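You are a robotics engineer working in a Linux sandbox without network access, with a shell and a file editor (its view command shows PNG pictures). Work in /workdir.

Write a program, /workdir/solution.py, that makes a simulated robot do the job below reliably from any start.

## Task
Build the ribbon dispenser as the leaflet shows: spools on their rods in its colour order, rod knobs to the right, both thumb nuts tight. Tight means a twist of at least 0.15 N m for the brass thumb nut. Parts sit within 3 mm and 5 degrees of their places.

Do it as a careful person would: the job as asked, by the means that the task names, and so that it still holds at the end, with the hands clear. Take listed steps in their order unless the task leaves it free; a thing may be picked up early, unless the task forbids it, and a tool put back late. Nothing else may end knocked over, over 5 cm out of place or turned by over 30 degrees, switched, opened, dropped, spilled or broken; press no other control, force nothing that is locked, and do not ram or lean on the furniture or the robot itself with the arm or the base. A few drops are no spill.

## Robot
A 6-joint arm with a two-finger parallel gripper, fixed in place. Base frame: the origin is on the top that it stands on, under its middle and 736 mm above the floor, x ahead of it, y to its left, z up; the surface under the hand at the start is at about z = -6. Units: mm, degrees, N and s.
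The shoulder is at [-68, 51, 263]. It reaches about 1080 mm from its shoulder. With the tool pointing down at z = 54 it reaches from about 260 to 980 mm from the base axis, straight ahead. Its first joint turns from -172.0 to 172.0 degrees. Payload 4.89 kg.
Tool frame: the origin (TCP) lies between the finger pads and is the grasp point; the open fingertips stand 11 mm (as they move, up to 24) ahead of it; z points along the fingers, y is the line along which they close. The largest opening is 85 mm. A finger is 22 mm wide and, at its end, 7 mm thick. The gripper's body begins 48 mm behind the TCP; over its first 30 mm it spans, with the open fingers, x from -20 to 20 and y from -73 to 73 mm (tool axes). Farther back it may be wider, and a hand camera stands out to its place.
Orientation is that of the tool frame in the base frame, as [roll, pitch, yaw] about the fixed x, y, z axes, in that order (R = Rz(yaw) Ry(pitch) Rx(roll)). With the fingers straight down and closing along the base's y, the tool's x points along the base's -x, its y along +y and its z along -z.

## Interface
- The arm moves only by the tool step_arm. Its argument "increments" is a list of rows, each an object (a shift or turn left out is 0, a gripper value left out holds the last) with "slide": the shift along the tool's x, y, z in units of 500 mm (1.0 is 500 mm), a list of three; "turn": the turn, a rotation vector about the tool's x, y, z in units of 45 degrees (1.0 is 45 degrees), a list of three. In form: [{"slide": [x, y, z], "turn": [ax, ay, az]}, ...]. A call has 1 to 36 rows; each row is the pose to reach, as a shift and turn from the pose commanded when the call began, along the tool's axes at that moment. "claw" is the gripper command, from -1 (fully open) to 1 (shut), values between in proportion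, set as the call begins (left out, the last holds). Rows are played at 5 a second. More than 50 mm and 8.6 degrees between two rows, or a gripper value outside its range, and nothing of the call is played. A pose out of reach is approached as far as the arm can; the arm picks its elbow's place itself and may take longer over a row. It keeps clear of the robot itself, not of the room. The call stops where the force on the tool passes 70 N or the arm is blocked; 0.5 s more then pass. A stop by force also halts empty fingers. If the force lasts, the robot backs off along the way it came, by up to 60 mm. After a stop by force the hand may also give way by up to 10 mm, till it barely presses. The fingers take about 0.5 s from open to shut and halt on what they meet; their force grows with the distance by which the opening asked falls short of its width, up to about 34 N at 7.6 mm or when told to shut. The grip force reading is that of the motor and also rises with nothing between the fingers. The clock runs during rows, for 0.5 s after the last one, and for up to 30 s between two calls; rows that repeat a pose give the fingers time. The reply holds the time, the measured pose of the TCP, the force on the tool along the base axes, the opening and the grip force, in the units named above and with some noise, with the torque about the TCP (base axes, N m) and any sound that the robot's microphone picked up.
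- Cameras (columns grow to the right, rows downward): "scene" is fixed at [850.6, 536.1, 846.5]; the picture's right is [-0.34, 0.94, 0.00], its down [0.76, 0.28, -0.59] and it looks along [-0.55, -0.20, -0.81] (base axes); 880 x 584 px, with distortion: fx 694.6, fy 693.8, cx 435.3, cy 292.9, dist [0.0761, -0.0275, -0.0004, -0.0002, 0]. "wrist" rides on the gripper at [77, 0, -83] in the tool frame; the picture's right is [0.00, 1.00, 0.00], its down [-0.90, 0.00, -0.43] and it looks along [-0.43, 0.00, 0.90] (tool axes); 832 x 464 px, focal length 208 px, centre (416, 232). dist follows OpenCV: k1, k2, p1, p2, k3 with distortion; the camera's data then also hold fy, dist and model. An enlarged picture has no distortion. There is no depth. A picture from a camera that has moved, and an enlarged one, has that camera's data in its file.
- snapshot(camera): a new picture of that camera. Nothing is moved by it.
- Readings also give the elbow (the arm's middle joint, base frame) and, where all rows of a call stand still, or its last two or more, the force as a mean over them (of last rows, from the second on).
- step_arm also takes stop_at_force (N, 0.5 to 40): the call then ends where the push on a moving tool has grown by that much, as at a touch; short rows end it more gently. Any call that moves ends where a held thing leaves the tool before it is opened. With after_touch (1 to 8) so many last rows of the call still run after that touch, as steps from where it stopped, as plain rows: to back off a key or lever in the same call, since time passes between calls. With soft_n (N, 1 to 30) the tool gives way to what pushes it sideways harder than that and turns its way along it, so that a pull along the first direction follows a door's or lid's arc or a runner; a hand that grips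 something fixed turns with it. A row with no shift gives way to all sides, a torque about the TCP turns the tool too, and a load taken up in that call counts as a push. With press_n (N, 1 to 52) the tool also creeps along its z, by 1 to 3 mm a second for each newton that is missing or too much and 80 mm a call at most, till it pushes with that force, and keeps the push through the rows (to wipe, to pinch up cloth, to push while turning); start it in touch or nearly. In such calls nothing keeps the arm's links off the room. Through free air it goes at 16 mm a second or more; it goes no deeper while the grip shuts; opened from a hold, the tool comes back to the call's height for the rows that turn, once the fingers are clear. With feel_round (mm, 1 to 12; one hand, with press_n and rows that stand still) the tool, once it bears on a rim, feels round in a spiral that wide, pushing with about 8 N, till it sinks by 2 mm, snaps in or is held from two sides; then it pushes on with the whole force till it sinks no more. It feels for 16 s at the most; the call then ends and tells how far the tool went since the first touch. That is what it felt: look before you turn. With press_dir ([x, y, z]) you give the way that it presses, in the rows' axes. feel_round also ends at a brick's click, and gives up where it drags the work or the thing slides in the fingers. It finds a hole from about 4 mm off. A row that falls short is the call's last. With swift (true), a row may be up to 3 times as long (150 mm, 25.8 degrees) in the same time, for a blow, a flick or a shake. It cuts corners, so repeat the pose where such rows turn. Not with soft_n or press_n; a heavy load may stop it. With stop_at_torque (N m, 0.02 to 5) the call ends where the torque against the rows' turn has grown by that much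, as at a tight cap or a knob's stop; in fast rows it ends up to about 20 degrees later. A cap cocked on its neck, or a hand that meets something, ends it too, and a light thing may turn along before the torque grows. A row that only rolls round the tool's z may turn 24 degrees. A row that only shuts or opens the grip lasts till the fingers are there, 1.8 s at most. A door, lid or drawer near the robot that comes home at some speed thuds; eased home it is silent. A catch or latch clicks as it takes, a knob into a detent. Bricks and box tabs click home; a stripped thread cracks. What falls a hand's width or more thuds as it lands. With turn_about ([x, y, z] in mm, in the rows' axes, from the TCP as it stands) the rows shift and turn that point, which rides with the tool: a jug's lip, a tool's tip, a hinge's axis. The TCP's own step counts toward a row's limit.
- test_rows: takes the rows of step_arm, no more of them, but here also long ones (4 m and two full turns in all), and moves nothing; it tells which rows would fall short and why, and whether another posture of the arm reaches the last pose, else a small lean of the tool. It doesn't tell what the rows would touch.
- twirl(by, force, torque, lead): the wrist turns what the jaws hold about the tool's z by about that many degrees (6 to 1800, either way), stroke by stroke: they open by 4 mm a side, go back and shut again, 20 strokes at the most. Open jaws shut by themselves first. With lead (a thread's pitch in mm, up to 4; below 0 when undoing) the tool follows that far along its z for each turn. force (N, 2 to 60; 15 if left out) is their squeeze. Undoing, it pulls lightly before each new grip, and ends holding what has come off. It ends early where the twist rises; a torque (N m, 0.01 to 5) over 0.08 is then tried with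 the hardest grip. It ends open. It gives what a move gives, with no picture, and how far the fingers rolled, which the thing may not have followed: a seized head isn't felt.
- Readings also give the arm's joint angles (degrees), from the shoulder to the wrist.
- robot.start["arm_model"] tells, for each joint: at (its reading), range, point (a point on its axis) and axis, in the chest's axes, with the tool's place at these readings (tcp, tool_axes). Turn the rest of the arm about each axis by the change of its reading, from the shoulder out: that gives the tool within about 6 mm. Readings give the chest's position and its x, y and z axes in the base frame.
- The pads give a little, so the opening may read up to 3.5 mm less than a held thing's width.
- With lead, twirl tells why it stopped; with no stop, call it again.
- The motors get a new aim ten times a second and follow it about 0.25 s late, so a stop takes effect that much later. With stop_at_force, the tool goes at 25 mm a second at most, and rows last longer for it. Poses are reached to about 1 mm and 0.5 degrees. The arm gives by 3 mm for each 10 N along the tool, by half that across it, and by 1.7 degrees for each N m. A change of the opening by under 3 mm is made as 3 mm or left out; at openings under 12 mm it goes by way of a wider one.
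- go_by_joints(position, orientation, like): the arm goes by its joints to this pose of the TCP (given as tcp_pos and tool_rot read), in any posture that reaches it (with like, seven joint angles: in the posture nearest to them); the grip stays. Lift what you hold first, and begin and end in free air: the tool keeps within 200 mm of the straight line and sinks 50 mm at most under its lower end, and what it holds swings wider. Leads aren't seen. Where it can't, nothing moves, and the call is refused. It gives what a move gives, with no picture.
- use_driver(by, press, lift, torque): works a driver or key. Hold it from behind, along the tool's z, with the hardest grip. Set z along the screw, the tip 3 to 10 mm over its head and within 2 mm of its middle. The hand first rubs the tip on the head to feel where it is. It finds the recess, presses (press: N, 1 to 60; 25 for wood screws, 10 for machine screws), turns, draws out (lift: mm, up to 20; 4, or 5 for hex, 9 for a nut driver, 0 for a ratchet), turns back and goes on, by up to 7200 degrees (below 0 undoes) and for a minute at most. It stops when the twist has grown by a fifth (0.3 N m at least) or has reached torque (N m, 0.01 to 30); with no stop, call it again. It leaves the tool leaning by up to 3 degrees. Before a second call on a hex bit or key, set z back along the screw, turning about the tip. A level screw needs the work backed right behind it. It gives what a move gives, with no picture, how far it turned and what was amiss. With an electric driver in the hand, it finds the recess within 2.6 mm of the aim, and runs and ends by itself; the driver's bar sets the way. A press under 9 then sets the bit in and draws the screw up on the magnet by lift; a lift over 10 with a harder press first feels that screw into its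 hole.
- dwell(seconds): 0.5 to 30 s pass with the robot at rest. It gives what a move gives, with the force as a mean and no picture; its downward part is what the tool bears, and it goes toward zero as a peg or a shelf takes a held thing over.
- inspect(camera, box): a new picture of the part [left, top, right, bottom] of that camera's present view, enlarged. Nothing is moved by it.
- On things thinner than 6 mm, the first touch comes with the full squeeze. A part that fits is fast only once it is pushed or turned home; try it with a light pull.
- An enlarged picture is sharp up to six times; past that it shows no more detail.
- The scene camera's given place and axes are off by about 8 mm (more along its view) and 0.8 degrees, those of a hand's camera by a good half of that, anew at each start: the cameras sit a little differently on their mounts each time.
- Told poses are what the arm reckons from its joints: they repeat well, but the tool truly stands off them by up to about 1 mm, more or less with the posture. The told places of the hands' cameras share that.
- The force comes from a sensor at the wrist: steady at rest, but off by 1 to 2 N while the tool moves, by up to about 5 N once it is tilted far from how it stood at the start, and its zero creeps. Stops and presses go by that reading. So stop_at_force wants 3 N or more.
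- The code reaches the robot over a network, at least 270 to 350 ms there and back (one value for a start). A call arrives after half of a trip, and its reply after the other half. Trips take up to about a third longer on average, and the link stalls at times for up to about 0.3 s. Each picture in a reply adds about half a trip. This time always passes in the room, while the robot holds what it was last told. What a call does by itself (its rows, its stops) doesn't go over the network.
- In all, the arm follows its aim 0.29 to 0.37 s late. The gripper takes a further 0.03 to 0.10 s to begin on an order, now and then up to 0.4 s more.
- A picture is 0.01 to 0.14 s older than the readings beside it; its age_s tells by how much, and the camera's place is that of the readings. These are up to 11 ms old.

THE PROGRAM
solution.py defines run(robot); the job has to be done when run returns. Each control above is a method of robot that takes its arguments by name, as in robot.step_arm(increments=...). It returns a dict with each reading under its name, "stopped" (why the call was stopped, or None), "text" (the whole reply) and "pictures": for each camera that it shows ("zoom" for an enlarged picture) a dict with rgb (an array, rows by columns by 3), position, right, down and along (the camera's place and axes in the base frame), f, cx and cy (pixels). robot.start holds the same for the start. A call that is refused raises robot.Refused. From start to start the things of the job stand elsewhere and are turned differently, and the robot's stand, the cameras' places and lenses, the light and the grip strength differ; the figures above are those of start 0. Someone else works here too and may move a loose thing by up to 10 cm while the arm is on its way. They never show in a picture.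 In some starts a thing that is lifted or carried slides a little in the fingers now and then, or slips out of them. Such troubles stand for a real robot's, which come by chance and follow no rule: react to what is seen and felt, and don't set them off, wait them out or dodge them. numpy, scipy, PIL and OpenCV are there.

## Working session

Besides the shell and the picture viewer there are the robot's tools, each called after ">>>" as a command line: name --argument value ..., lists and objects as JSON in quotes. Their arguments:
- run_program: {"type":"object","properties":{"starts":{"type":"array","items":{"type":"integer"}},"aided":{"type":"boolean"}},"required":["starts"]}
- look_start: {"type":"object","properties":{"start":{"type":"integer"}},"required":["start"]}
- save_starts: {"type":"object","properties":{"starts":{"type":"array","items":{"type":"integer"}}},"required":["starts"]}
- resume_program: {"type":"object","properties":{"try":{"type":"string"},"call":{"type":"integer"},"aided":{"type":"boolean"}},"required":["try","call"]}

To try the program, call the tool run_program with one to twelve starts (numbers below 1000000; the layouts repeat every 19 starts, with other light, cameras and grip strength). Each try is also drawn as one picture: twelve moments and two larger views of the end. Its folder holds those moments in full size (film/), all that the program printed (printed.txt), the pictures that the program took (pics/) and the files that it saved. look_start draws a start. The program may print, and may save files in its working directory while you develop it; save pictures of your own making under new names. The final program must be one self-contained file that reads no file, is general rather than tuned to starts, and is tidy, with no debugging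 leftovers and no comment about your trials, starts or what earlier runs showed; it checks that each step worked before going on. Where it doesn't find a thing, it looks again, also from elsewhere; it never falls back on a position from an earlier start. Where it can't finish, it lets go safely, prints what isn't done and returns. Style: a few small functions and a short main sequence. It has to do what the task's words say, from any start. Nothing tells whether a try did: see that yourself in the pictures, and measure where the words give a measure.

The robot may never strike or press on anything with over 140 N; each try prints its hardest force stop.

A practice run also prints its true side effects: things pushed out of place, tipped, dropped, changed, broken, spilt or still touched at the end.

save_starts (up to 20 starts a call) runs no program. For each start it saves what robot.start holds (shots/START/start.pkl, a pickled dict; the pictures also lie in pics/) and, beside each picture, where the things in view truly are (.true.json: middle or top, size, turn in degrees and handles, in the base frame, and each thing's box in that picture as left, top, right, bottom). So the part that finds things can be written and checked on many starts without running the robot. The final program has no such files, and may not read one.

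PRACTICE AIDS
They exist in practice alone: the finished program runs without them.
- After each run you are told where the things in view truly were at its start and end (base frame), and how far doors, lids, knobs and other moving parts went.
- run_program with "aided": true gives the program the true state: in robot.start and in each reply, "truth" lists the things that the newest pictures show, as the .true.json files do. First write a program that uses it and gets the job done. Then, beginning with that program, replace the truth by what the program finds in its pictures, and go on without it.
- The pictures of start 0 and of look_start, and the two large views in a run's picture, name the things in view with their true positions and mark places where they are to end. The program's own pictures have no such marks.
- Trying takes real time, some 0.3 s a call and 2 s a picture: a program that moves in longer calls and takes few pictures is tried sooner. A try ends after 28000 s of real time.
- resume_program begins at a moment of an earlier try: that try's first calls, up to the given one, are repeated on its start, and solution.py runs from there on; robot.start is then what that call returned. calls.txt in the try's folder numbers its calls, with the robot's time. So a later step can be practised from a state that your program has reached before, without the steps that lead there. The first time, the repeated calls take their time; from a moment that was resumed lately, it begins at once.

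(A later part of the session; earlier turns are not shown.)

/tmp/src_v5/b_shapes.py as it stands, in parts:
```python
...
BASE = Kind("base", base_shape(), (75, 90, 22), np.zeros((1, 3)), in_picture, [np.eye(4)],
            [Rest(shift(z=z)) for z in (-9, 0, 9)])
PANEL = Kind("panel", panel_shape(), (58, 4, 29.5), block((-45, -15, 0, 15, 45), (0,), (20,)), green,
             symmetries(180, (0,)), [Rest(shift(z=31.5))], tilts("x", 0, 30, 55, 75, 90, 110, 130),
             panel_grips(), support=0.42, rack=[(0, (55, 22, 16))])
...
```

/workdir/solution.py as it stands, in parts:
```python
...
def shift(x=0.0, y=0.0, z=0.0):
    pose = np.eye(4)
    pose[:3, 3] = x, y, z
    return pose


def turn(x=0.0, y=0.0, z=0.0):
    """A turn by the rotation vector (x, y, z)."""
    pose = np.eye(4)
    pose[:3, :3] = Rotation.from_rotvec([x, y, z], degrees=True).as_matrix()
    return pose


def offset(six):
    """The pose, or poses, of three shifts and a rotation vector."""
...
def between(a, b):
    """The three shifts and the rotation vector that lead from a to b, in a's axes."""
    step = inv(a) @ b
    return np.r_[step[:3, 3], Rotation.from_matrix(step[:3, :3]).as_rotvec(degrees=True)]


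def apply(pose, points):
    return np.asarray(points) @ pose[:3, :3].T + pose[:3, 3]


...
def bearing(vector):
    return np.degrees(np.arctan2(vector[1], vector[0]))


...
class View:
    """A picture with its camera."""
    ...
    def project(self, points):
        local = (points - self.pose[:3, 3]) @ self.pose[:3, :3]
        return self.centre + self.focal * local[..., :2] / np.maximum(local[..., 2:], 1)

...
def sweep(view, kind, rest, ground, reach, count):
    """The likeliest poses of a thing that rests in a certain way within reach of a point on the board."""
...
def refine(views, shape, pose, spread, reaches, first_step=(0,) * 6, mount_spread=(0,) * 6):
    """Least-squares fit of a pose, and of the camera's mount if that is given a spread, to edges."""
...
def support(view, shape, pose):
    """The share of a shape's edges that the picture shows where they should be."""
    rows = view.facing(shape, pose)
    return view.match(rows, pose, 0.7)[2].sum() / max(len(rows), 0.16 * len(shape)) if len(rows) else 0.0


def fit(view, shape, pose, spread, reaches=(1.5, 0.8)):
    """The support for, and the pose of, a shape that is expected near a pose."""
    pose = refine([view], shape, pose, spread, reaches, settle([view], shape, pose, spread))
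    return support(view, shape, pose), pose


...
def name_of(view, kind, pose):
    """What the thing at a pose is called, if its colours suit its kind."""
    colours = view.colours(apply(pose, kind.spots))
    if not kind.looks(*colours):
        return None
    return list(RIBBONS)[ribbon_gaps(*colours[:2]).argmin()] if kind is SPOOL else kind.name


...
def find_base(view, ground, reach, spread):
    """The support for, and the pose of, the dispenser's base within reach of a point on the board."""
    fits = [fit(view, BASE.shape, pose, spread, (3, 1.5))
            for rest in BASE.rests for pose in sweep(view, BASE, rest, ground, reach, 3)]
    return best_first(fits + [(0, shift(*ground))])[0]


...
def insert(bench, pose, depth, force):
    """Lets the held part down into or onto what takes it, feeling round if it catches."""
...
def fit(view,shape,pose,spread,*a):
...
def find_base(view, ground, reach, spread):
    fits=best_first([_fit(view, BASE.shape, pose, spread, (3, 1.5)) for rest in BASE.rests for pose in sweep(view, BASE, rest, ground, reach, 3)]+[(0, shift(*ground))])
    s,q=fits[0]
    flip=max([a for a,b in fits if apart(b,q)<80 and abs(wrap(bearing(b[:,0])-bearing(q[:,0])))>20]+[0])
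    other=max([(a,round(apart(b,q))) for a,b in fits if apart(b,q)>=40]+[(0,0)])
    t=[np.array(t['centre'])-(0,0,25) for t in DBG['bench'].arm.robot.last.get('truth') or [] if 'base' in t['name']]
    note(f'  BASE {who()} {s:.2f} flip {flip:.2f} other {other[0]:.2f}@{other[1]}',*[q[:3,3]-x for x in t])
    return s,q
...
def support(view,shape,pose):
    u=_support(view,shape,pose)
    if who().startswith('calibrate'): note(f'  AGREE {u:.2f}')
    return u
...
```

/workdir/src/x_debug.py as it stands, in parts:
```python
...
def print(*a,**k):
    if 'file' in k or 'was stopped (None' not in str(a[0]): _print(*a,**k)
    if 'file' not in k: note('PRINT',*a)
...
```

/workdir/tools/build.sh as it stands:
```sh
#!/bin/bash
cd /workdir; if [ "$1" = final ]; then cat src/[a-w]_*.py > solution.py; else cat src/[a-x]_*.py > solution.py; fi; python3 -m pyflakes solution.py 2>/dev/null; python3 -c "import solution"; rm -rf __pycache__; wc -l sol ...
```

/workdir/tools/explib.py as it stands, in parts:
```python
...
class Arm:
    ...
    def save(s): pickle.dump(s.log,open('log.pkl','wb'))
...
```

>>> run_program --starts '[4161,4205,4111,10,11,216,6000,6001,6002,6003,6004,6005]' --aided true

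```text
start 4161: the program ran to its end; ended at 70 s after 32 calls; force stops 0; side effects: none; picture: runs/058_start4161/film.png
truly, at the start (base frame, mm): green side panel middle [134.0, 359.0, 29.0], turned 42.0 degrees; green side panel middle [174.0, 396.0, 29.0], turned 42.0 degrees; spool rod middle [394.0, 585.0, 14.0], turned -138.0 degrees; spool rod middle [434.0, 622.0, 14.0], turned -138.0 degrees; pink ribbon spool middle [192.0, 251.0, 8.0], turned 42.0 degrees; red ribbon spool middle [546.0, 553.0, 8.0], turned 42.0 degrees; yellow ribbon spool middle [529.0, 423.0, 8.0], turned 42.0 degrees; teal ribbon spool middle [338.0, 204.0, 8.0], turned -118.0 degrees; purple ribbon spool middle [476.0, 489.0, 8.0], turned 42.0 degrees; blue ribbon spool middle [255.0, 315.0, 8.0], turned 42.0 degrees; guide bar middle [473.0, 663.0, 14.0], turned 132.0 degrees; brass thumb nut middle [358.0, 281.0, 5.0], turned 78.0 degrees; brass thumb nut middle [398.0, 350.0, 5.0], turned -116.0 degrees; dispenser base middle [322.0, 450.0, 22.0], turned 42.0 degrees; cream work board middle [339.0, 432.0, 2.0], turned 42.0 degrees; leaflet middle [100.0, 621.0, 124.0], turned 38.0 degrees
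truly, at the end (base frame, mm): green side panel middle [134.0, 359.0, 29.0], turned 42.0 degrees; green side panel middle [174.0, 396.0, 29.0], turned 42.0 degrees; spool rod middle [394.0, 585.0, 14.0], turned -138.0 degrees; spool rod middle [434.0, 622.0, 14.0], turned -138.0 degrees; pink ribbon spool middle [192.0, 251.0, 8.0], turned 42.0 degrees; red ribbon spool middle [546.0, 553.0, 8.0], turned 42.0 degrees; yellow ribbon spool middle [529.0, 423.0, 8.0], turned 42.0 degrees; teal ribbon spool middle [338.0, 204.0, 8.0], turned -118.0 degrees; purple ribbon spool middle [476.0, 489.0, 8.0], turned 42.0 degrees; blue ribbon spool middle [255.0, 315.0, 8.0], turned 42.0 degrees; guide bar middle [473.0, 663.0, 14.0], turned 132.0 degrees; brass thumb nut middle [358.0, 281.0, 5.0], turned 78.0 degrees; brass thumb nut middle [398.0, 350.0, 5.0], turned -116.0 degrees; dispenser base middle [322.0, 450.0, 22.0], turned 42.0 degrees; cream work board middle [339.0, 432.0, 2.0], turned 42.0 degrees; leaflet middle [100.0, 621.0, 124.0], turned 38.0 degrees

start 4205: the program ran to its end; ended at 69 s after 32 calls; force stops 0; side effects: none; picture: runs/058_start4205/film.png
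truly, at the start (base frame, mm): green side panel middle [318.0, 206.0, 35.0], turned 7.0 degrees; green side panel middle [372.0, 212.0, 35.0], turned 7.0 degrees; spool rod middle [661.0, 238.0, 20.0], turned -173.0 degrees; spool rod middle [715.0, 244.0, 20.0], turned -173.0 degrees; pink ribbon spool middle [302.0, 83.0, 14.0], turned 7.0 degrees; red ribbon spool middle [756.0, 103.0, 14.0], turned -110.0 degrees; yellow ribbon spool middle [676.0, 27.0, 14.0], turned 7.0 degrees; teal ribbon spool middle [380.0, -36.0, 14.0], turned 148.0 degrees; purple ribbon spool middle [671.0, 112.0, 14.0], turned 7.0 degrees; blue ribbon spool middle [388.0, 59.0, 14.0], turned 120.0 degrees; guide bar middle [770.0, 255.0, 20.0], turned 97.0 degrees; brass thumb nut middle [506.0, 17.0, 11.0], turned 7.0 degrees; brass thumb nut middle [576.0, 25.0, 11.0], turned 7.0 degrees; cream work board middle [526.0, 145.0, 8.0], turned 7.0 degrees; dispenser base middle [523.0, 170.0, 28.0], turned 7.0 degrees
truly, at the end (base frame, mm): green side panel middle [318.0, 206.0, 35.0], turned 7.0 degrees; green side panel middle [372.0, 212.0, 35.0], turned 7.0 degrees; spool rod middle [661.0, 238.0, 20.0], turned -173.0 degrees; spool rod middle [715.0, 244.0, 20.0], turned -173.0 degrees; pink ribbon spool middle [302.0, 83.0, 14.0], turned 7.0 degrees; red ribbon spool middle [756.0, 103.0, 14.0], turned -110.0 degrees; yellow ribbon spool middle [676.0, 27.0, 14.0], turned 7.0 degrees; teal ribbon spool middle [380.0, -36.0, 14.0], turned 148.0 degrees; purple ribbon spool middle [671.0, 112.0, 14.0], turned 7.0 degrees; blue ribbon spool middle [388.0, 59.0, 14.0], turned 120.0 degrees; guide bar middle [770.0, 255.0, 20.0], turned 97.0 degrees; brass thumb nut middle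 [506.0, 17.0, 11.0], turned 7.0 degrees; brass thumb nut middle [576.0, 25.0, 11.0], turned 7.0 degrees; dispenser base middle [523.0, 170.0, 28.0], turned 7.0 degrees; cream work board middle [526.0, 145.0, 8.0], turned 7.0 degrees; leaflet middle [493.0, 454.0, 130.0], turned 10.0 degrees

start 4111: the program ran to its end; ended at 70 s after 32 calls; force stops 0; side effects: none; picture: runs/058_start4111/film.png
truly, at the start (base frame, mm): green side panel middle [350.0, -111.0, 29.0], turned -48.0 degrees; green side panel middle [388.0, -151.0, 29.0], turned -48.0 degrees; spool rod middle [576.0, -371.0, 15.0], turned 132.0 degrees; spool rod middle [614.0, -411.0, 15.0], turned 132.0 degrees; pink ribbon spool middle [242.0, -170.0, 9.0], turned -48.0 degrees; red ribbon spool middle [545.0, -523.0, 9.0], turned -48.0 degrees; yellow ribbon spool middle [414.0, -506.0, 9.0], turned -48.0 degrees; teal ribbon spool middle [217.0, -297.0, 9.0], turned 18.0 degrees; purple ribbon spool middle [481.0, -453.0, 9.0], turned -48.0 degrees; blue ribbon spool middle [306.0, -233.0, 9.0], turned -48.0 degrees; guide bar middle [654.0, -450.0, 14.0], turned 42.0 degrees; brass thumb nut middle [290.0, -349.0, 5.0], turned -132.0 degrees; brass thumb nut middle [394.0, -438.0, 5.0], turned 46.0 degrees; leaflet middle [597.0, -40.0, 124.0], turned -46.0 degrees; dispenser base middle [441.0, -299.0, 23.0], turned -48.0 degrees
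truly, at the end (base frame, mm): green side panel middle [350.0, -111.0, 29.0], turned -48.0 degrees; green side panel middle [388.0, -151.0, 29.0], turned -48.0 degrees; spool rod middle [576.0, -371.0, 15.0], turned 132.0 degrees; spool rod middle [614.0, -411.0, 15.0], turned 132.0 degrees; pink ribbon spool middle [242.0, -170.0, 9.0], turned -48.0 degrees; red ribbon spool middle [545.0, -523.0, 9.0], turned -48.0 degrees; yellow ribbon spool middle [414.0, -506.0, 9.0], turned -48.0 degrees; teal ribbon spool middle [217.0, -297.0, 9.0], turned 18.0 degrees; purple ribbon spool middle [481.0, -453.0, 9.0], turned -48.0 degrees; blue ribbon spool middle [306.0, -233.0, 9.0], turned -48.0 degrees; guide bar middle [654.0, -450.0, 14.0], turned 42.0 degrees; brass thumb nut middle [290.0, -349.0, 5.0], turned -132.0 degrees; brass thumb nut middle [394.0, -438.0, 5.0], turned 46.0 degrees; dispenser base middle [441.0, -299.0, 23.0], turned -48.0 degrees; cream work board middle [423.0, -316.0, 3.0], turned -48.0 degrees; leaflet middle [597.0, -40.0, 124.0], turned -46.0 degrees

start 10: the program ran to its end; ended at 72 s after 32 calls; force stops 0; side effects: none; picture: runs/058_start10/film.png
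truly, at the start (base frame, mm): green side panel middle [328.0, 201.0, 34.0], turned 5.0 degrees; green side panel middle [383.0, 206.0, 34.0], turned 5.0 degrees; spool rod middle [672.0, 223.0, 19.0], turned -175.0 degrees; spool rod middle [727.0, 227.0, 19.0], turned -175.0 degrees; pink ribbon spool middle [309.0, 79.0, 13.0], turned 5.0 degrees; red ribbon spool middle [773.0, 105.0, 13.0], turned 5.0 degrees; yellow ribbon spool middle [653.0, 11.0, 13.0], turned 159.0 degrees; teal ribbon spool middle [420.0, -55.0, 12.0], turned -9.0 degrees; purple ribbon spool middle [679.0, 97.0, 13.0], turned 5.0 degrees; blue ribbon spool middle [398.0, 92.0, 13.0], turned 5.0 degrees; guide bar middle [782.0, 236.0, 19.0], turned 95.0 degrees; brass thumb nut middle [467.0, 24.0, 10.0], turned -123.0 degrees; brass thumb nut middle [571.0, 42.0, 10.0], turned -106.0 degrees; leaflet middle [567.0, 455.0, 129.0], turned 4.0 degrees; dispenser base middle [533.0, 159.0, 27.0], turned 5.0 degrees; cream work board middle [535.0, 134.0, 7.0], turned 5.0 degrees
truly, at the end (base frame, mm): green side panel middle [328.0, 201.0, 34.0], turned 5.0 degrees; green side panel middle [383.0, 206.0, 34.0], turned 5.0 degrees; spool rod middle [672.0, 223.0, 19.0], turned -175.0 degrees; spool rod middle [727.0, 227.0, 19.0], turned -175.0 degrees; pink ribbon spool middle [309.0, 79.0, 13.0], turned 5.0 degrees; red ribbon spool middle [773.0, 105.0, 13.0], turned 5.0 degrees; yellow ribbon spool middle [653.0, 11.0, 13.0], turned 159.0 degrees; teal ribbon spool middle [420.0, -55.0, 12.0], turned -9.0 degrees; purple ribbon spool middle [679.0, 97.0, 13.0], turned 5.0 degrees; blue ribbon spool middle [398.0, 92.0, 13.0], turned 5.0 degrees; guide bar middle [782.0, 236.0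, 19.0], turned 95.0 degrees; brass thumb nut middle [467.0, 24.0, 10.0], turned -123.0 degrees; brass thumb nut middle [571.0, 42.0, 10.0], turned -106.0 degrees; dispenser base middle [533.0, 159.0, 27.0], turned 5.0 degrees; cream work board middle [535.0, 134.0, 7.0], turned 5.0 degrees; leaflet middle [567.0, 455.0, 129.0], turned 4.0 degrees

start 11: the program ran to its end; ended at 70 s after 32 calls; force stops 0; side effects: none; picture: runs/058_start11/film.png
truly, at the start (base frame, mm): green side panel middle [76.0, 364.0, 36.0], turned 49.0 degrees; green side panel middle [113.0, 405.0, 36.0], turned 49.0 degrees; spool rod middle [311.0, 615.0, 22.0], turned -131.0 degrees; spool rod middle [347.0, 657.0, 22.0], turned -131.0 degrees; pink ribbon spool middle [146.0, 262.0, 16.0], turned 49.0 degrees; red ribbon spool middle [465.0, 600.0, 16.0], turned 49.0 degrees; yellow ribbon spool middle [463.0, 469.0, 16.0], turned 49.0 degrees; teal ribbon spool middle [327.0, 290.0, 16.0], turned 119.0 degrees; purple ribbon spool middle [403.0, 529.0, 16.0], turned 49.0 degrees; blue ribbon spool middle [202.0, 332.0, 16.0], turned 49.0 degrees; guide bar middle [381.0, 701.0, 21.0], turned 139.0 degrees; brass thumb nut middle [360.0, 378.0, 12.0], turned 1.0 degrees; brass thumb nut middle [381.0, 430.0, 12.0], turned -155.0 degrees; dispenser base middle [254.0, 474.0, 30.0], turned 49.0 degrees; cream work board middle [272.0, 457.0, 10.0], turned 49.0 degrees
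truly, at the end (base frame, mm): green side panel middle [76.0, 364.0, 36.0], turned 49.0 degrees; green side panel middle [113.0, 405.0, 36.0], turned 49.0 degrees; spool rod middle [311.0, 615.0, 22.0], turned -131.0 degrees; spool rod middle [347.0, 657.0, 22.0], turned -131.0 degrees; pink ribbon spool middle [146.0, 262.0, 16.0], turned 49.0 degrees; red ribbon spool middle [465.0, 600.0, 16.0], turned 49.0 degrees; yellow ribbon spool middle [463.0, 469.0, 16.0], turned 49.0 degrees; teal ribbon spool middle [327.0, 290.0, 16.0], turned 119.0 degrees; purple ribbon spool middle [403.0, 529.0, 16.0], turned 49.0 degrees; blue ribbon spool middle [202.0, 332.0, 16.0], turned 49.0 degrees; guide bar middle [381.0, 701.0, 21.0], turned 139.0 degrees; brass thumb nut middle [360.0, 378.0, 12.0], turned 1.0 degrees; brass thumb nut middle [381.0, 430.0, 12.0], turned -155.0 degrees; dispenser base middle [254.0, 474.0, 30.0], turned 49.0 degrees; cream work board middle [272.0, 457.0, 10.0], turned 49.0 degrees; leaflet middle [-7.0, 604.0, 131.0], turned 43.0 degrees

start 216: the program ran to its end; ended at 51 s after 23 calls; force stops 0; side effects: none; picture: runs/058_start216/film.png
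truly, at the start (base frame, mm): green side panel middle [350.0, -111.0, 38.0], turned -48.0 degrees; green side panel middle [388.0, -151.0, 38.0], turned -48.0 degrees; spool rod middle [576.0, -371.0, 23.0], turned 132.0 degrees; spool rod middle [614.0, -411.0, 23.0], turned 132.0 degrees; pink ribbon spool middle [242.0, -170.0, 17.0], turned -48.0 degrees; red ribbon spool middle [545.0, -523.0, 17.0], turned -48.0 degrees; yellow ribbon spool middle [414.0, -506.0, 17.0], turned -48.0 degrees; teal ribbon spool middle [217.0, -297.0, 17.0], turned 18.0 degrees; purple ribbon spool middle [481.0, -453.0, 17.0], turned -48.0 degrees; blue ribbon spool middle [306.0, -233.0, 17.0], turned -48.0 degrees; guide bar middle [654.0, -450.0, 23.0], turned 42.0 degrees; brass thumb nut middle [290.0, -349.0, 14.0], turned -132.0 degrees; brass thumb nut middle [394.0, -438.0, 14.0], turned 46.0 degrees; dispenser base middle [441.0, -299.0, 31.0], turned -48.0 degrees; cream work board middle [423.0, -316.0, 11.0], turned -48.0 degrees
truly, at the end (base frame, mm): green side panel middle [350.0, -111.0, 38.0], turned -48.0 degrees; green side panel middle [388.0, -151.0, 38.0], turned -48.0 degrees; spool rod middle [576.0, -371.0, 23.0], turned 132.0 degrees; spool rod middle [614.0, -411.0, 23.0], turned 132.0 degrees; pink ribbon spool middle [242.0, -170.0, 17.0], turned -48.0 degrees; red ribbon spool middle [545.0, -523.0, 17.0], turned -48.0 degrees; yellow ribbon spool middle [414.0, -506.0, 17.0], turned -48.0 degrees; teal ribbon spool middle [217.0, -297.0, 17.0], turned 18.0 degrees; purple ribbon spool middle [481.0, -453.0, 17.0], turned -48.0 degrees; blue ribbon spool middle [306.0, -233.0, 17.0], turned -48.0 degrees; guide bar middle [654.0, -450.0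, 23.0], turned 42.0 degrees; brass thumb nut middle [290.0, -349.0, 14.0], turned -132.0 degrees; brass thumb nut middle [394.0, -438.0, 14.0], turned 46.0 degrees; dispenser base middle [441.0, -299.0, 31.0], turned -48.0 degrees; cream work board middle [423.0, -316.0, 11.0], turned -48.0 degrees; leaflet middle [597.0, -40.0, 133.0], turned -46.0 degrees
the views of the base do not agree

start 6000: the program ran to its end; ended at 48 s after 23 calls; force stops 0; side effects: none; picture: runs/058_start6000/film.png
truly, at the start (base frame, mm): green side panel middle [337.0, 195.0, 35.0], turned 5.0 degrees; green side panel middle [392.0, 200.0, 35.0], turned 5.0 degrees; spool rod middle [681.0, 214.0, 20.0], turned -175.0 degrees; spool rod middle [736.0, 219.0, 20.0], turned -175.0 degrees; pink ribbon spool middle [317.0, 73.0, 14.0], turned 5.0 degrees; red ribbon spool middle [770.0, 74.0, 14.0], turned -176.0 degrees; yellow ribbon spool middle [689.0, 3.0, 14.0], turned 5.0 degrees; teal ribbon spool middle [438.0, -62.0, 13.0], turned 171.0 degrees; purple ribbon spool middle [687.0, 88.0, 14.0], turned 5.0 degrees; blue ribbon spool middle [398.0, 73.0, 14.0], turned -81.0 degrees; guide bar middle [791.0, 227.0, 20.0], turned 95.0 degrees; brass thumb nut middle [505.0, 15.0, 11.0], turned -133.0 degrees; brass thumb nut middle [624.0, -12.0, 11.0], turned 91.0 degrees
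truly, at the end (base frame, mm): green side panel middle [337.0, 195.0, 35.0], turned 5.0 degrees; green side panel middle [392.0, 200.0, 35.0], turned 5.0 degrees; spool rod middle [681.0, 214.0, 20.0], turned -175.0 degrees; spool rod middle [736.0, 219.0, 20.0], turned -175.0 degrees; pink ribbon spool middle [317.0, 73.0, 14.0], turned 5.0 degrees; red ribbon spool middle [770.0, 74.0, 14.0], turned -176.0 degrees; yellow ribbon spool middle [689.0, 3.0, 14.0], turned 5.0 degrees; teal ribbon spool middle [438.0, -62.0, 13.0], turned 171.0 degrees; purple ribbon spool middle [687.0, 88.0, 14.0], turned 5.0 degrees; blue ribbon spool middle [398.0, 73.0, 14.0], turned -81.0 degrees; guide bar middle [791.0, 227.0, 20.0], turned 95.0 degrees; brass thumb nut middle [505.0, 15.0, 11.0], turned -133.0 degrees; brass thumb nut middle [624.0, -12.0, 11.0], turned 91.0 degrees; dispenser base middle [541.0, 152.0, 28.0], turned 5.0 degrees; cream work board middle [543.0, 127.0, 8.0], turned 5.0 degrees; leaflet middle [619.0, 435.0, 130.0], turned -1.0 degrees
the views of the base do not agree

start 6001: the program ran to its end; ended at 71 s after 32 calls; force stops 0; side effects: none; picture: runs/058_start6001/film.png
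truly, at the start (base frame, mm): green side panel middle [352.0, 179.0, 34.0], turned -1.0 degrees; green side panel middle [407.0, 178.0, 34.0], turned -1.0 degrees; spool rod middle [696.0, 163.0, 20.0], turned 179.0 degrees; spool rod middle [751.0, 162.0, 20.0], turned 179.0 degrees; pink ribbon spool middle [319.0, 60.0, 14.0], turned -1.0 degrees; red ribbon spool middle [784.0, 35.0, 14.0], turned -1.0 degrees; yellow ribbon spool middle [644.0, -61.0, 14.0], turned 25.0 degrees; teal ribbon spool middle [415.0, -84.0, 13.0], turned 92.0 degrees; purple ribbon spool middle [689.0, 37.0, 14.0], turned -1.0 degrees; blue ribbon spool middle [416.0, 26.0, 14.0], turned -157.0 degrees; guide bar middle [807.0, 165.0, 19.0], turned 89.0 degrees; brass thumb nut middle [535.0, -32.0, 10.0], turned 159.0 degrees; brass thumb nut middle [583.0, -35.0, 10.0], turned -1.0 degrees; dispenser base middle [551.0, 115.0, 28.0], turned -1.0 degrees; cream work board middle [550.0, 90.0, 8.0], turned -1.0 degrees; leaflet middle [572.0, 403.0, 129.0], turned 1.0 degrees
truly, at the end (base frame, mm): green side panel middle [352.0, 179.0, 34.0], turned -1.0 degrees; green side panel middle [407.0, 178.0, 34.0], turned -1.0 degrees; spool rod middle [696.0, 163.0, 20.0], turned 179.0 degrees; spool rod middle [751.0, 162.0, 20.0], turned 179.0 degrees; pink ribbon spool middle [319.0, 60.0, 14.0], turned -1.0 degrees; red ribbon spool middle [784.0, 35.0, 14.0], turned -1.0 degrees; yellow ribbon spool middle [644.0, -61.0, 14.0], turned 25.0 degrees; teal ribbon spool middle [415.0, -84.0, 13.0], turned 92.0 degrees; purple ribbon spool middle [689.0, 37.0, 14.0], turned -1.0 degrees; blue ribbon spool middle [416.0, 26.0, 14.0], turned -157.0 degrees; guide bar middle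 [807.0, 165.0, 19.0], turned 89.0 degrees; brass thumb nut middle [535.0, -32.0, 10.0], turned 159.0 degrees; brass thumb nut middle [583.0, -35.0, 10.0], turned -1.0 degrees; dispenser base middle [551.0, 115.0, 28.0], turned -1.0 degrees; cream work board middle [550.0, 90.0, 8.0], turned -1.0 degrees; leaflet middle [572.0, 403.0, 129.0], turned 1.0 degrees

start 6002: the program ran to its end; ended at 70 s after 32 calls; force stops 0; side effects: none; picture: runs/058_start6002/film.png
truly, at the start (base frame, mm): green side panel middle [318.0, 121.0, 37.0], turned -5.0 degrees; green side panel middle [373.0, 116.0, 37.0], turned -5.0 degrees; spool rod middle [660.0, 80.0, 22.0], turned 175.0 degrees; spool rod middle [715.0, 75.0, 22.0], turned 175.0 degrees; pink ribbon spool middle [277.0, 4.0, 16.0], turned -5.0 degrees; red ribbon spool middle [739.0, -54.0, 16.0], turned -5.0 degrees; yellow ribbon spool middle [617.0, -122.0, 16.0], turned -122.0 degrees; teal ribbon spool middle [281.0, -138.0, 15.0], turned -92.0 degrees; purple ribbon spool middle [644.0, -45.0, 16.0], turned -5.0 degrees; blue ribbon spool middle [366.0, -73.0, 16.0], turned 66.0 degrees; guide bar middle [771.0, 74.0, 22.0], turned 85.0 degrees; brass thumb nut middle [448.0, -96.0, 13.0], turned 44.0 degrees; brass thumb nut middle [548.0, -135.0, 13.0], turned 98.0 degrees; dispenser base middle [512.0, 43.0, 30.0], turned -5.0 degrees; cream work board middle [509.0, 18.0, 10.0], turned -5.0 degrees; leaflet middle [536.0, 338.0, 132.0], turned 5.0 degrees
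truly, at the end (base frame, mm): green side panel middle [318.0, 121.0, 37.0], turned -5.0 degrees; green side panel middle [373.0, 116.0, 37.0], turned -5.0 degrees; spool rod middle [660.0, 80.0, 22.0], turned 175.0 degrees; spool rod middle [715.0, 75.0, 22.0], turned 175.0 degrees; pink ribbon spool middle [277.0, 4.0, 16.0], turned -5.0 degrees; red ribbon spool middle [739.0, -54.0, 16.0], turned -5.0 degrees; yellow ribbon spool middle [617.0, -122.0, 16.0], turned -122.0 degrees; teal ribbon spool middle [281.0, -138.0, 15.0], turned -92.0 degrees; purple ribbon spool middle [644.0, -45.0, 16.0], turned -5.0 degrees; blue ribbon spool middle [366.0, -73.0, 16.0], turned 66.0 degrees; guide bar middle [771.0, 74.0, 22.0], turned 85.0 degrees; brass thumb nut middle [448.0, -96.0, 13.0], turned 44.0 degrees; brass thumb nut middle [548.0, -135.0, 13.0], turned 98.0 degrees; dispenser base middle [512.0, 43.0, 30.0], turned -5.0 degrees; cream work board middle [509.0, 18.0, 10.0], turned -5.0 degrees; leaflet middle [536.0, 338.0, 132.0], turned 5.0 degrees

start 6003: the program ran to its end; ended at 68 s after 32 calls; force stops 0; side effects: none; picture: runs/058_start6003/film.png
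truly, at the start (base frame, mm): green side panel middle [134.0, 352.0, 28.0], turned 40.0 degrees; green side panel middle [176.0, 388.0, 28.0], turned 40.0 degrees; spool rod middle [402.0, 568.0, 13.0], turned -140.0 degrees; spool rod middle [444.0, 604.0, 13.0], turned -140.0 degrees; pink ribbon spool middle [189.0, 242.0, 7.0], turned 40.0 degrees; red ribbon spool middle [552.0, 507.0, 7.0], turned 166.0 degrees; yellow ribbon spool middle [532.0, 402.0, 7.0], turned 40.0 degrees; teal ribbon spool middle [324.0, 223.0, 7.0], turned 35.0 degrees; purple ribbon spool middle [481.0, 470.0, 7.0], turned 40.0 degrees; blue ribbon spool middle [262.0, 290.0, 7.0], turned 177.0 degrees; guide bar middle [484.0, 643.0, 13.0], turned 130.0 degrees; brass thumb nut middle [387.0, 260.0, 4.0], turned 52.0 degrees; brass thumb nut middle [475.0, 356.0, 4.0], turned -73.0 degrees; leaflet middle [150.0, 653.0, 123.0], turned 44.0 degrees; dispenser base middle [325.0, 436.0, 21.0], turned 40.0 degrees; cream work board middle [342.0, 417.0, 1.0], turned 40.0 degrees
truly, at the end (base frame, mm): green side panel middle [134.0, 352.0, 28.0], turned 40.0 degrees; green side panel middle [176.0, 388.0, 28.0], turned 40.0 degrees; spool rod middle [402.0, 568.0, 13.0], turned -140.0 degrees; spool rod middle [444.0, 604.0, 13.0], turned -140.0 degrees; pink ribbon spool middle [189.0, 242.0, 7.0], turned 40.0 degrees; red ribbon spool middle [552.0, 507.0, 7.0], turned 166.0 degrees; yellow ribbon spool middle [532.0, 402.0, 7.0], turned 40.0 degrees; teal ribbon spool middle [324.0, 223.0, 7.0], turned 35.0 degrees; purple ribbon spool middle [481.0, 470.0, 7.0], turned 40.0 degrees; blue ribbon spool middle [262.0, 290.0, 7.0], turned 177.0 degrees; guide bar middle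 [484.0, 643.0, 13.0], turned 130.0 degrees; brass thumb nut middle [387.0, 260.0, 4.0], turned 52.0 degrees; brass thumb nut middle [475.0, 356.0, 4.0], turned -73.0 degrees; dispenser base middle [325.0, 436.0, 21.0], turned 40.0 degrees; cream work board middle [342.0, 417.0, 1.0], turned 40.0 degrees; leaflet middle [150.0, 653.0, 123.0], turned 44.0 degrees

start 6004: the program ran to its end; ended at 67 s after 32 calls; force stops 0; side effects: none; picture: runs/058_start6004/film.png
truly, at the start (base frame, mm): green side panel middle [134.0, 359.0, 29.0], turned 42.0 degrees; green side panel middle [174.0, 396.0, 29.0], turned 42.0 degrees; spool rod middle [394.0, 585.0, 14.0], turned -138.0 degrees; spool rod middle [434.0, 622.0, 14.0], turned -138.0 degrees; pink ribbon spool middle [192.0, 251.0, 9.0], turned 42.0 degrees; red ribbon spool middle [546.0, 553.0, 9.0], turned 42.0 degrees; yellow ribbon spool middle [529.0, 423.0, 9.0], turned 42.0 degrees; teal ribbon spool middle [338.0, 204.0, 9.0], turned -118.0 degrees; purple ribbon spool middle [476.0, 489.0, 9.0], turned 42.0 degrees; blue ribbon spool middle [255.0, 315.0, 9.0], turned 42.0 degrees; guide bar middle [473.0, 663.0, 14.0], turned 132.0 degrees; brass thumb nut middle [358.0, 281.0, 5.0], turned 78.0 degrees; brass thumb nut middle [398.0, 350.0, 5.0], turned -116.0 degrees; dispenser base middle [322.0, 450.0, 23.0], turned 42.0 degrees; cream work board middle [338.0, 432.0, 3.0], turned 42.0 degrees
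truly, at the end (base frame, mm): green side panel middle [134.0, 359.0, 29.0], turned 42.0 degrees; green side panel middle [174.0, 396.0, 29.0], turned 42.0 degrees; spool rod middle [394.0, 585.0, 14.0], turned -138.0 degrees; spool rod middle [434.0, 622.0, 14.0], turned -138.0 degrees; pink ribbon spool middle [192.0, 251.0, 9.0], turned 42.0 degrees; red ribbon spool middle [546.0, 553.0, 9.0], turned 42.0 degrees; yellow ribbon spool middle [529.0, 423.0, 9.0], turned 42.0 degrees; teal ribbon spool middle [338.0, 204.0, 9.0], turned -118.0 degrees; purple ribbon spool middle [476.0, 489.0, 9.0], turned 42.0 degrees; blue ribbon spool middle [255.0, 315.0, 9.0], turned 42.0 degrees; guide bar middle [473.0, 663.0, 14.0], turned 132.0 degrees; brass thumb nut middle [358.0, 281.0, 5.0], turned 78.0 degrees; brass thumb nut middle [398.0, 350.0, 5.0], turned -116.0 degrees; dispenser base middle [322.0, 450.0, 23.0], turned 42.0 degrees; cream work board middle [338.0, 432.0, 3.0], turned 42.0 degrees; leaflet middle [100.0, 621.0, 124.0], turned 38.0 degrees

start 6005: the program ran to its end; ended at 70 s after 32 calls; force stops 0; side effects: none; picture: runs/058_start6005/film.png
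truly, at the start (base frame, mm): green side panel middle [91.0, 360.0, 36.0], turned 48.0 degrees; green side panel middle [128.0, 401.0, 36.0], turned 48.0 degrees; spool rod middle [328.0, 610.0, 21.0], turned -132.0 degrees; spool rod middle [365.0, 651.0, 21.0], turned -132.0 degrees; pink ribbon spool middle [160.0, 258.0, 15.0], turned 48.0 degrees; red ribbon spool middle [482.0, 594.0, 15.0], turned 48.0 degrees; yellow ribbon spool middle [479.0, 462.0, 15.0], turned 48.0 degrees; teal ribbon spool middle [249.0, 245.0, 15.0], turned -18.0 degrees; purple ribbon spool middle [419.0, 523.0, 15.0], turned 48.0 degrees; blue ribbon spool middle [217.0, 328.0, 15.0], turned 48.0 degrees; guide bar middle [399.0, 695.0, 21.0], turned 138.0 degrees; brass thumb nut middle [338.0, 312.0, 12.0], turned -66.0 degrees; brass thumb nut middle [410.0, 425.0, 12.0], turned -107.0 degrees
truly, at the end (base frame, mm): green side panel middle [91.0, 360.0, 36.0], turned 48.0 degrees; green side panel middle [128.0, 401.0, 36.0], turned 48.0 degrees; spool rod middle [328.0, 610.0, 21.0], turned -132.0 degrees; spool rod middle [365.0, 651.0, 21.0], turned -132.0 degrees; pink ribbon spool middle [160.0, 258.0, 15.0], turned 48.0 degrees; red ribbon spool middle [482.0, 594.0, 15.0], turned 48.0 degrees; yellow ribbon spool middle [479.0, 462.0, 15.0], turned 48.0 degrees; teal ribbon spool middle [249.0, 245.0, 15.0], turned -18.0 degrees; purple ribbon spool middle [419.0, 523.0, 15.0], turned 48.0 degrees; blue ribbon spool middle [217.0, 328.0, 15.0], turned 48.0 degrees; guide bar middle [399.0, 695.0, 21.0], turned 138.0 degrees; brass thumb nut middle [338.0, 312.0, 12.0], turned -66.0 degrees; brass thumb nut middle [410.0, 425.0, 12.0], turned -107.0 degrees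; dispenser base middle [270.0, 469.0, 29.0], turned 48.0 degrees; cream work board middle [288.0, 452.0, 9.0], turned 48.0 degrees; leaflet middle [100.0, 713.0, 131.0], turned 47.0 degrees
```

```bash
cd /workdir && cat > tools/bear.py <<'EOF'
import sys,re
for d in sys.argv[1:]:
    L=open(d+'/debug.txt').read().split('\n')
    sb=[' '.join(l.split()[2:]) for l in L if l.startswith('  BASE sight')]
    cal=[l.split() for l in L if l.startswith('  BASE calib')]
    ag=[float(l.split()[1]) for l in L if l.startswith('  AGREE')]
    f=[l for l in L if l.startswith('FOUND')]
    ok="FOUND 13 [('bar', 1), ('blue', 1), ('nut', 2), ('panel', 2), ('pink', 1), ('purple', 1), ('red', 1), ('rod', 2), ('teal', 1), ('yellow', 1)]"
    print(d[-5:],' | '.join(sb),'| cal',min([float(c[2]) for c in cal]+[9]),'gap %.2f'%min([float(c[2])-float(c[4]) for c in cal]+[9]),'agree',min(ag+[9]),*[x for x in f if x!=ok],*[l[:150] for l in L if 'PRINT' in l or 'test_rows' in l])
EOF
python3 tools/bear.py runs/058_*
```

```text
art10 0.89 flip 0.61 other 0.73@770 | 0.98 flip 0.58 other 0.58@49 [-0.5 1.4 -0.9] | cal 0.88 gap 0.18 agree 0.87
art11 0.81 flip 0.69 other 0.69@41 [-5.5 -8.6 6. ] | 0.95 flip 0.60 other 0.60@51 [-1.6 0.2 -0.7] | cal 0.88 gap 0.21 agree 0.86
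rt216 0.84 flip 0.62 other 0.61@41 [ 0.9 -1.2 -5. ] | 0.96 flip 0.60 other 0.44@187 [ 0.5 3.2 -0.5] | cal 0.82 gap 0.16 agree 0.57 FOUND 0 [] PRINT the views of the base do not agree
t4111 0.85 flip 0.62 other 0.73@760 | 0.90 flip 0.55 other 0.55@50 [-4.6 -7.3 -1.7] | cal 0.89 gap 0.18 agree 0.89
t4161 0.82 flip 0.00 other 0.43@332 [ 0.2 -7.3 29.7] | 0.96 flip 0.59 other 0.59@51 [-3.3 -1.2 2.5] | cal 0.88 gap 0.21 agree 0.87
t4205 0.77 flip 0.67 other 0.52@63 | 0.98 flip 0.60 other 0.60@49 [1.8 3.1 1.5] | cal 0.92 gap 0.22 agree 0.81
t6000 0.89 flip 0.64 other 0.64@40 | 0.98 flip 0.63 other 0.59@50 [3.6 1. 3.6] | cal 0.83 gap 0.19 agree 0.66 FOUND 0 [] PRINT the views of the base do not agree
t6001 0.88 flip 0.64 other 0.60@59 [-3.9 2.8 -6.2] | 0.96 flip 0.57 other 0.57@50 [-1.2 3.6 11.5] | cal 0.9 gap 0.22 agree 0.89
t6002 0.88 flip 0.63 other 0.63@43 [-14.6 -0.8 -6.9] | 0.96 flip 0.60 other 0.60@51 [-5.5 -3.3 2.4] | cal 0.92 gap 0.18 agree 0.84
t6003 0.92 flip 0.62 other 0.62@44 | 0.96 flip 0.61 other 0.61@50 [2.5 7.4 6.5] | cal 0.89 gap 0.17 agree 0.88
t6004 0.91 flip 0.64 other 0.57@65 [ 0.8 -2.9 14.3] | 0.97 flip 0.61 other 0.60@50 [-6.7 -1.2 6.5] | cal 0.9 gap 0.21 agree 0.88
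t6005 0.88 flip 0.65 other 0.52@59 | 0.97 flip 0.60 other 0.60@50 [-4.2 -5.1 -3.5] | cal 0.89 gap 0.24 agree 0.83 FOUND 12 [('bar', 1), ('blue', 1), ('nut', 2), ('panel', 1), ('pink', 1), ('purple', 1), ('red', 1), ('rod', 2), ('teal', 1), ('yellow', 1)]
```

```bash
cd /workdir && tools/build.sh final >/dev/null && cat > tools/cal.py <<'EOF'
import sys, glob, pickle, os, numpy as np
sys.path.insert(0,'/workdir')
from solution import *
from multiprocessing import Pool
np.set_printoptions(suppress=True,precision=2,linewidth=200)
def load(d):
    f=open(d+'/log.pkl','rb'); out=[]
    while len(out)<8:
        try: p=pickle.load(f)
        except EOFError: break
        if 'rgb' in p:
            p['rgb']=cv2.imdecode(p['rgb'],1); out.append(p)
    return [p for p in out if p['board'] is not None][:7]
def old(views,poses):
    terms = np.vstack([np.c_[np.eye(3), -view.pose[:3, :3]] for view in views])
    places = np.linalg.lstsq(terms, np.concatenate([pose[:3, 3] for pose in poses]), rcond=None)[0]
    for view in views:
        view.pose = view.pose @ shift(*places[3:])
    return refine(views, BASE.shape, shift(*places[:3]) @ turn(z=bearing(poses[-1][:, 0])),(5, 5, 5, 0, 0, 2), (4, 2, 1, 0.7), mount_spread=(5, 5, 5, 1, 1, 1))
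def new(views,poses,reaches=(1.5,1,0.7)):
    points=BASE.shape[::4,:3]
    pixels=[v.project(apply(p,points)) for v,p in zip(views,poses)]
    cams=[v.pose for v in views]
    def assume(x):
        for v,c in zip(views,cams): v.pose=c@offset(x[:6])
        return shift(*x[6:9])@turn(z=x[9])
    def misses(x):
        placed=apply(assume(x),points)
        return np.ravel([v.project(placed)-px for v,px in zip(views,pixels)])
    r=least_squares(misses,np.r_[np.zeros(6),poses[0][:3,3],bearing(poses[0][:,0])],loss='soft_l1')
    return refine(views, BASE.shape, assume(r.x),(5, 5, 5, 0, 0, 2), reaches, mount_spread=(5, 5, 5, 1, 1, 1))
def one(d):
    P=load(d)
    if len(P)<7: return ''
    t=[np.array(t['centre'])-(0,0,25) for p in P for t in p['truth'] or [] if 'base' in t['name']]
    views=[View(p) for p in P]
    poses=[find_base(v,p['board'][:3,3],120,(5,5,8,1,1,2))[1] for v,p in zip(views,P)]
    s=d[5:]
    for f in (old,new,lambda v,p:new(v,p,(3,2,1,0.7))):
        for v in views: v.pose=v.told
        pose=f(views,poses); u=[support(v,BASE.shape,pose) for v in views]
        s+=f'\n    {min(u):.2f} {np.mean(u):.2f} {between(views[0].told,views[0].pose)} {pose[:3,3]-t[0] if t else ""}'
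    return s
if __name__=='__main__':
    with Pool(2) as pool: print('\n'.join(pool.map(one,sys.argv[1:])))
EOF
OMP_NUM_THREADS=1 python3 tools/cal.py runs/058_* runs/055_*
```

```text
058_start10
    0.82 0.90 [ 0.51 -0.72 -2.9  -0.39 -0.   -0.25] [-0.73  0.41  0.3 ]
    0.82 0.90 [ 0.51 -0.73 -2.91 -0.39 -0.   -0.25] [-0.73  0.41  0.3 ]
    0.82 0.90 [ 0.51 -0.72 -2.91 -0.39 -0.   -0.25] [-0.73  0.41  0.3 ]
058_start11
    0.86 0.90 [ 1.7  -0.    2.91 -0.27 -0.12  0.17] [ 0.1  -0.36 -0.5 ]
    0.86 0.90 [ 1.7  -0.03  2.91 -0.28 -0.12  0.17] [ 0.1  -0.36 -0.51]
    0.86 0.90 [ 1.7  -0.02  2.91 -0.27 -0.12  0.17] [ 0.1  -0.36 -0.51]
058_start216
    0.58 0.85 [ 1.76 -1.33  0.87 -0.5   0.22 -0.28] [0.15 0.21 0.39]
    0.57 0.85 [ 1.75 -1.36  0.87 -0.51  0.23 -0.28] [0.15 0.21 0.39]
    0.58 0.85 [ 1.76 -1.35  0.88 -0.5   0.22 -0.28] [0.15 0.21 0.39]
058_start4111
    0.88 0.91 [-3.93 -7.07 -5.55 -0.13  0.04  0.02] [ 0.11  0.34 -0.4 ]
    0.88 0.91 [-3.93 -7.07 -5.55 -0.13  0.04  0.02] [ 0.11  0.34 -0.4 ]
    0.88 0.91 [-3.93 -7.07 -5.55 -0.13  0.04  0.02] [ 0.11  0.34 -0.4 ]
058_start4161
    0.84 0.90 [ 9.16  0.47  6.06  0.15 -0.47 -0.75] [-0.24  0.6  -0.11]
    0.84 0.90 [ 9.16  0.49  6.07  0.15 -0.47 -0.75] [-0.24  0.6  -0.11]
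    0.84 0.90 [ 9.17  0.49  6.06  0.15 -0.47 -0.75] [-0.24  0.6  -0.11]
058_start4205
    0.80 0.90 [ 0.49  0.27  2.27 -0.31 -0.11 -0.16] [0.55 0.06 0.04]
    0.80 0.90 [ 0.49  0.27  2.28 -0.31 -0.11 -0.16] [0.55 0.06 0.04]
    0.80 0.90 [ 0.49  0.27  2.27 -0.31 -0.11 -0.16] [0.55 0.06 0.04]
058_start6000
    0.66 0.85 [-3.18 -2.86  5.79 -0.44  0.05 -0.36] [-0.24 -0.74  0.13]
    0.66 0.85 [-3.18 -2.85  5.79 -0.44  0.05 -0.35] [-0.24 -0.73  0.13]
    0.66 0.85 [-3.18 -2.86  5.79 -0.44  0.05 -0.36] [-0.24 -0.74  0.13]
058_start6001
    0.89 0.92 [ 1.69 -0.58 12.49  0.18  0.11 -0.61] [-0.55  0.11 -0.43]
    0.89 0.92 [ 1.69 -0.58 12.49  0.18  0.11 -0.61] [-0.55  0.11 -0.43]
    0.89 0.92 [ 1.69 -0.58 12.49  0.18  0.11 -0.61] [-0.55  0.11 -0.43]
058_start6002
    0.83 0.92 [ 3.67 -7.16  2.43 -0.36  0.15 -0.07] [ 0.06 -0.46 -0.18]
    0.83 0.92 [ 3.66 -7.16  2.43 -0.36  0.15 -0.07] [ 0.06 -0.46 -0.18]
    0.83 0.92 [ 3.67 -7.16  2.43 -0.36  0.15 -0.07] [ 0.06 -0.46 -0.18]
058_start6003
    0.88 0.91 [-5.32  0.42  5.86 -0.13 -0.06  0.03] [0.85 0.4  0.04]
    0.88 0.91 [-5.32  0.42  5.86 -0.13 -0.06  0.03] [0.85 0.4  0.04]
    0.88 0.91 [-5.32  0.42  5.86 -0.13 -0.06  0.03] [0.85 0.4  0.04]
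058_start6004
    0.89 0.91 [ 3.56  0.98 10.02  0.01  0.24  0.17] [-0.15  0.14 -0.04]
    0.89 0.91 [ 3.56  0.99 10.02  0.01  0.24  0.17] [-0.15  0.14 -0.04]
    0.88 0.91 [ 3.56  0.98 10.02  0.01  0.24  0.17] [-0.15  0.14 -0.04]
058_start6005
    0.83 0.89 [ 3.44 -1.19 -2.35 -0.36  0.54 -0.2 ] [-0.43  0.39 -0.33]
    0.83 0.89 [ 3.42 -1.22 -2.35 -0.37  0.54 -0.2 ] [-0.43  0.39 -0.33]
    0.83 0.89 [ 3.43 -1.21 -2.35 -0.37  0.54 -0.2 ] [-0.43  0.39 -0.33]
055_start4082
    0.76 0.89 [ 2.64  2.03  7.5  -0.02 -0.14  0.13] [-0.14  0.58  0.16]
    0.76 0.89 [ 2.64  2.03  7.5  -0.01 -0.14  0.13] [-0.14  0.58  0.16]
    0.76 0.89 [ 2.64  2.03  7.5  -0.01 -0.14  0.13] [-0.14  0.58  0.16]
055_start4103
    0.83 0.89 [-1.31 -4.24 -7.87 -0.04 -0.06  0.08] [ 0.56  0.52 -0.25]
    0.83 0.89 [-1.31 -4.24 -7.87 -0.04 -0.06  0.08] [ 0.56  0.52 -0.25]
    0.83 0.89 [-1.31 -4.24 -7.87 -0.04 -0.06  0.08] [ 0.56  0.52 -0.25]
055_start5025
    0.87 0.91 [-0.14 -2.59  3.75  0.12 -0.    0.1 ] [-0.51  0.67  0.44]
    0.87 0.91 [-0.14 -2.59  3.75  0.12 -0.    0.1 ] [-0.51  0.67  0.44]
    0.87 0.91 [-0.14 -2.59  3.75  0.12 -0.    0.1 ] [-0.51  0.67  0.44]
```

```bash
cd /workdir && cat > /tmp/s5.py <<'EOF'
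import sys, pickle, numpy as np
sys.path.insert(0,'/workdir')
from solution import *
from PIL import Image
np.set_printoptions(suppress=True,precision=1,linewidth=200)
f=open('runs/058_start6005/log.pkl','rb'); P=[]
while True:
    try: p=pickle.load(f)
    except EOFError: break
    if 'rgb' in p: p['rgb']=cv2.imdecode(p['rgb'],1); P.append(p)
p=P[-1]; v=View(p,p['mount']); B=p['board']; g=(B@shift(-190,-30))[:3,3]
img=p['rgb'].copy()
for rest in PANEL.rests:
    for pose in sweep(v,PANEL,rest,g,180,6):
        s,q=fit(v,PANEL.shape,pose,rest.play); print(round(s,2),between(B,pose),between(B,q),name_of(v,PANEL,q))
Image.fromarray(img).save('/tmp/m.png')
EOF
python3 /tmp/s5.py; grep SURVEY runs/058_start6005/debug.txt; grep -n "^def green" -B2 -A22 src/b_shapes.py; grep -n "find_base" src/*.py
```

```text
0.52 [-199.6   58.3   31.5    0.     0.    88.1] [-199.9   59.5   31.5    0.     0.    90. ] panel
  SURVEY v8 red[235 -75] purple[140 -75] bar[255  55] rod[199  51] nut[  61 -134] yellow[ 135 -159] rod[147  51]
  SURVEY v9 nut[  61 -134] nut[ -71 -156] yellow[ 134 -159] purple[140 -75] blue[-141  -55] teal[-176 -134]
  SURVEY v10 nut[ -71 -157] blue[-140  -55] pink[-230  -60] teal[-180 -135] panel[-200   59]
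149-
150-
151:def green(hue, saturation, brightness):
152-    return ((abs(hue - 160) < 32) & (saturation > 0.12) & (saturation < 0.5)).mean(-1) > 0.8
153-
154-
155-def steel(hue, saturation, brightness):
156-    return (saturation < np.where(hue < 180, 0.2, 0.42)).mean(-1) > 0.7
157-
158-
159-def steel_with_knob(hue, saturation, brightness):
160-    knob, shaft = brightness[..., :6], brightness[..., 12:]
161-    dark = np.sort(knob)[..., 4] < np.minimum(0.48 * brightness.max(-1), 0.6 * shaft.max(-1))
162-    return dark & in_picture(hue, saturation, brightness) & steel(hue, saturation, brightness)
163-
164-
165-# A way of lying: its pose over the board, and how far a first guess at it may be off, in the part's axes.
166-Rest = namedtuple("Rest", "pose play", defaults=[(4, 2.5, 0, 0, 0, 2)])
167-# A way of holding: the tool's pose, the width held, the opening on the way there and the pose in which
168-# it puts the part down. A grip with which the part cannot be fitted names the one to take then.
169-Grip = namedtuple("Grip", "tool width opening put_down then", defaults=[None])
170-Part = namedtuple("Part", "name kind pose play", defaults=[(1.5, 1.5, 1.5, 1, 1, 1)])
171-
172-
173-@dataclass(eq=False)
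src/c_vision.py:277:def find_base(view, ground, reach, spread):
src/e_bench.py:90:            guess = shift(*find_base(view, np.array([400.0, 0, 0]), 600, (5, 5, 6, 0, 0, 2))[1][:2, 3])
src/e_bench.py:92:            share, pose = find_base(arm.look(guess, (300, 300, 0)), guess[:3, 3], 220, (5, 5, 6, 0, 0, 2))
src/e_bench.py:104:            share, pose = find_base(views[-1], self.base[:3, 3], 120, (5, 5, 8, 1, 1, 2))
src/e_bench.py:130:        pose = find_base(view, self.on_board(self.base)[:3, 3], 130, (3, 3, 3, 0, 0, 2))[1]
src/x_debug.py:129:def find_base(view, ground, reach, spread):
```

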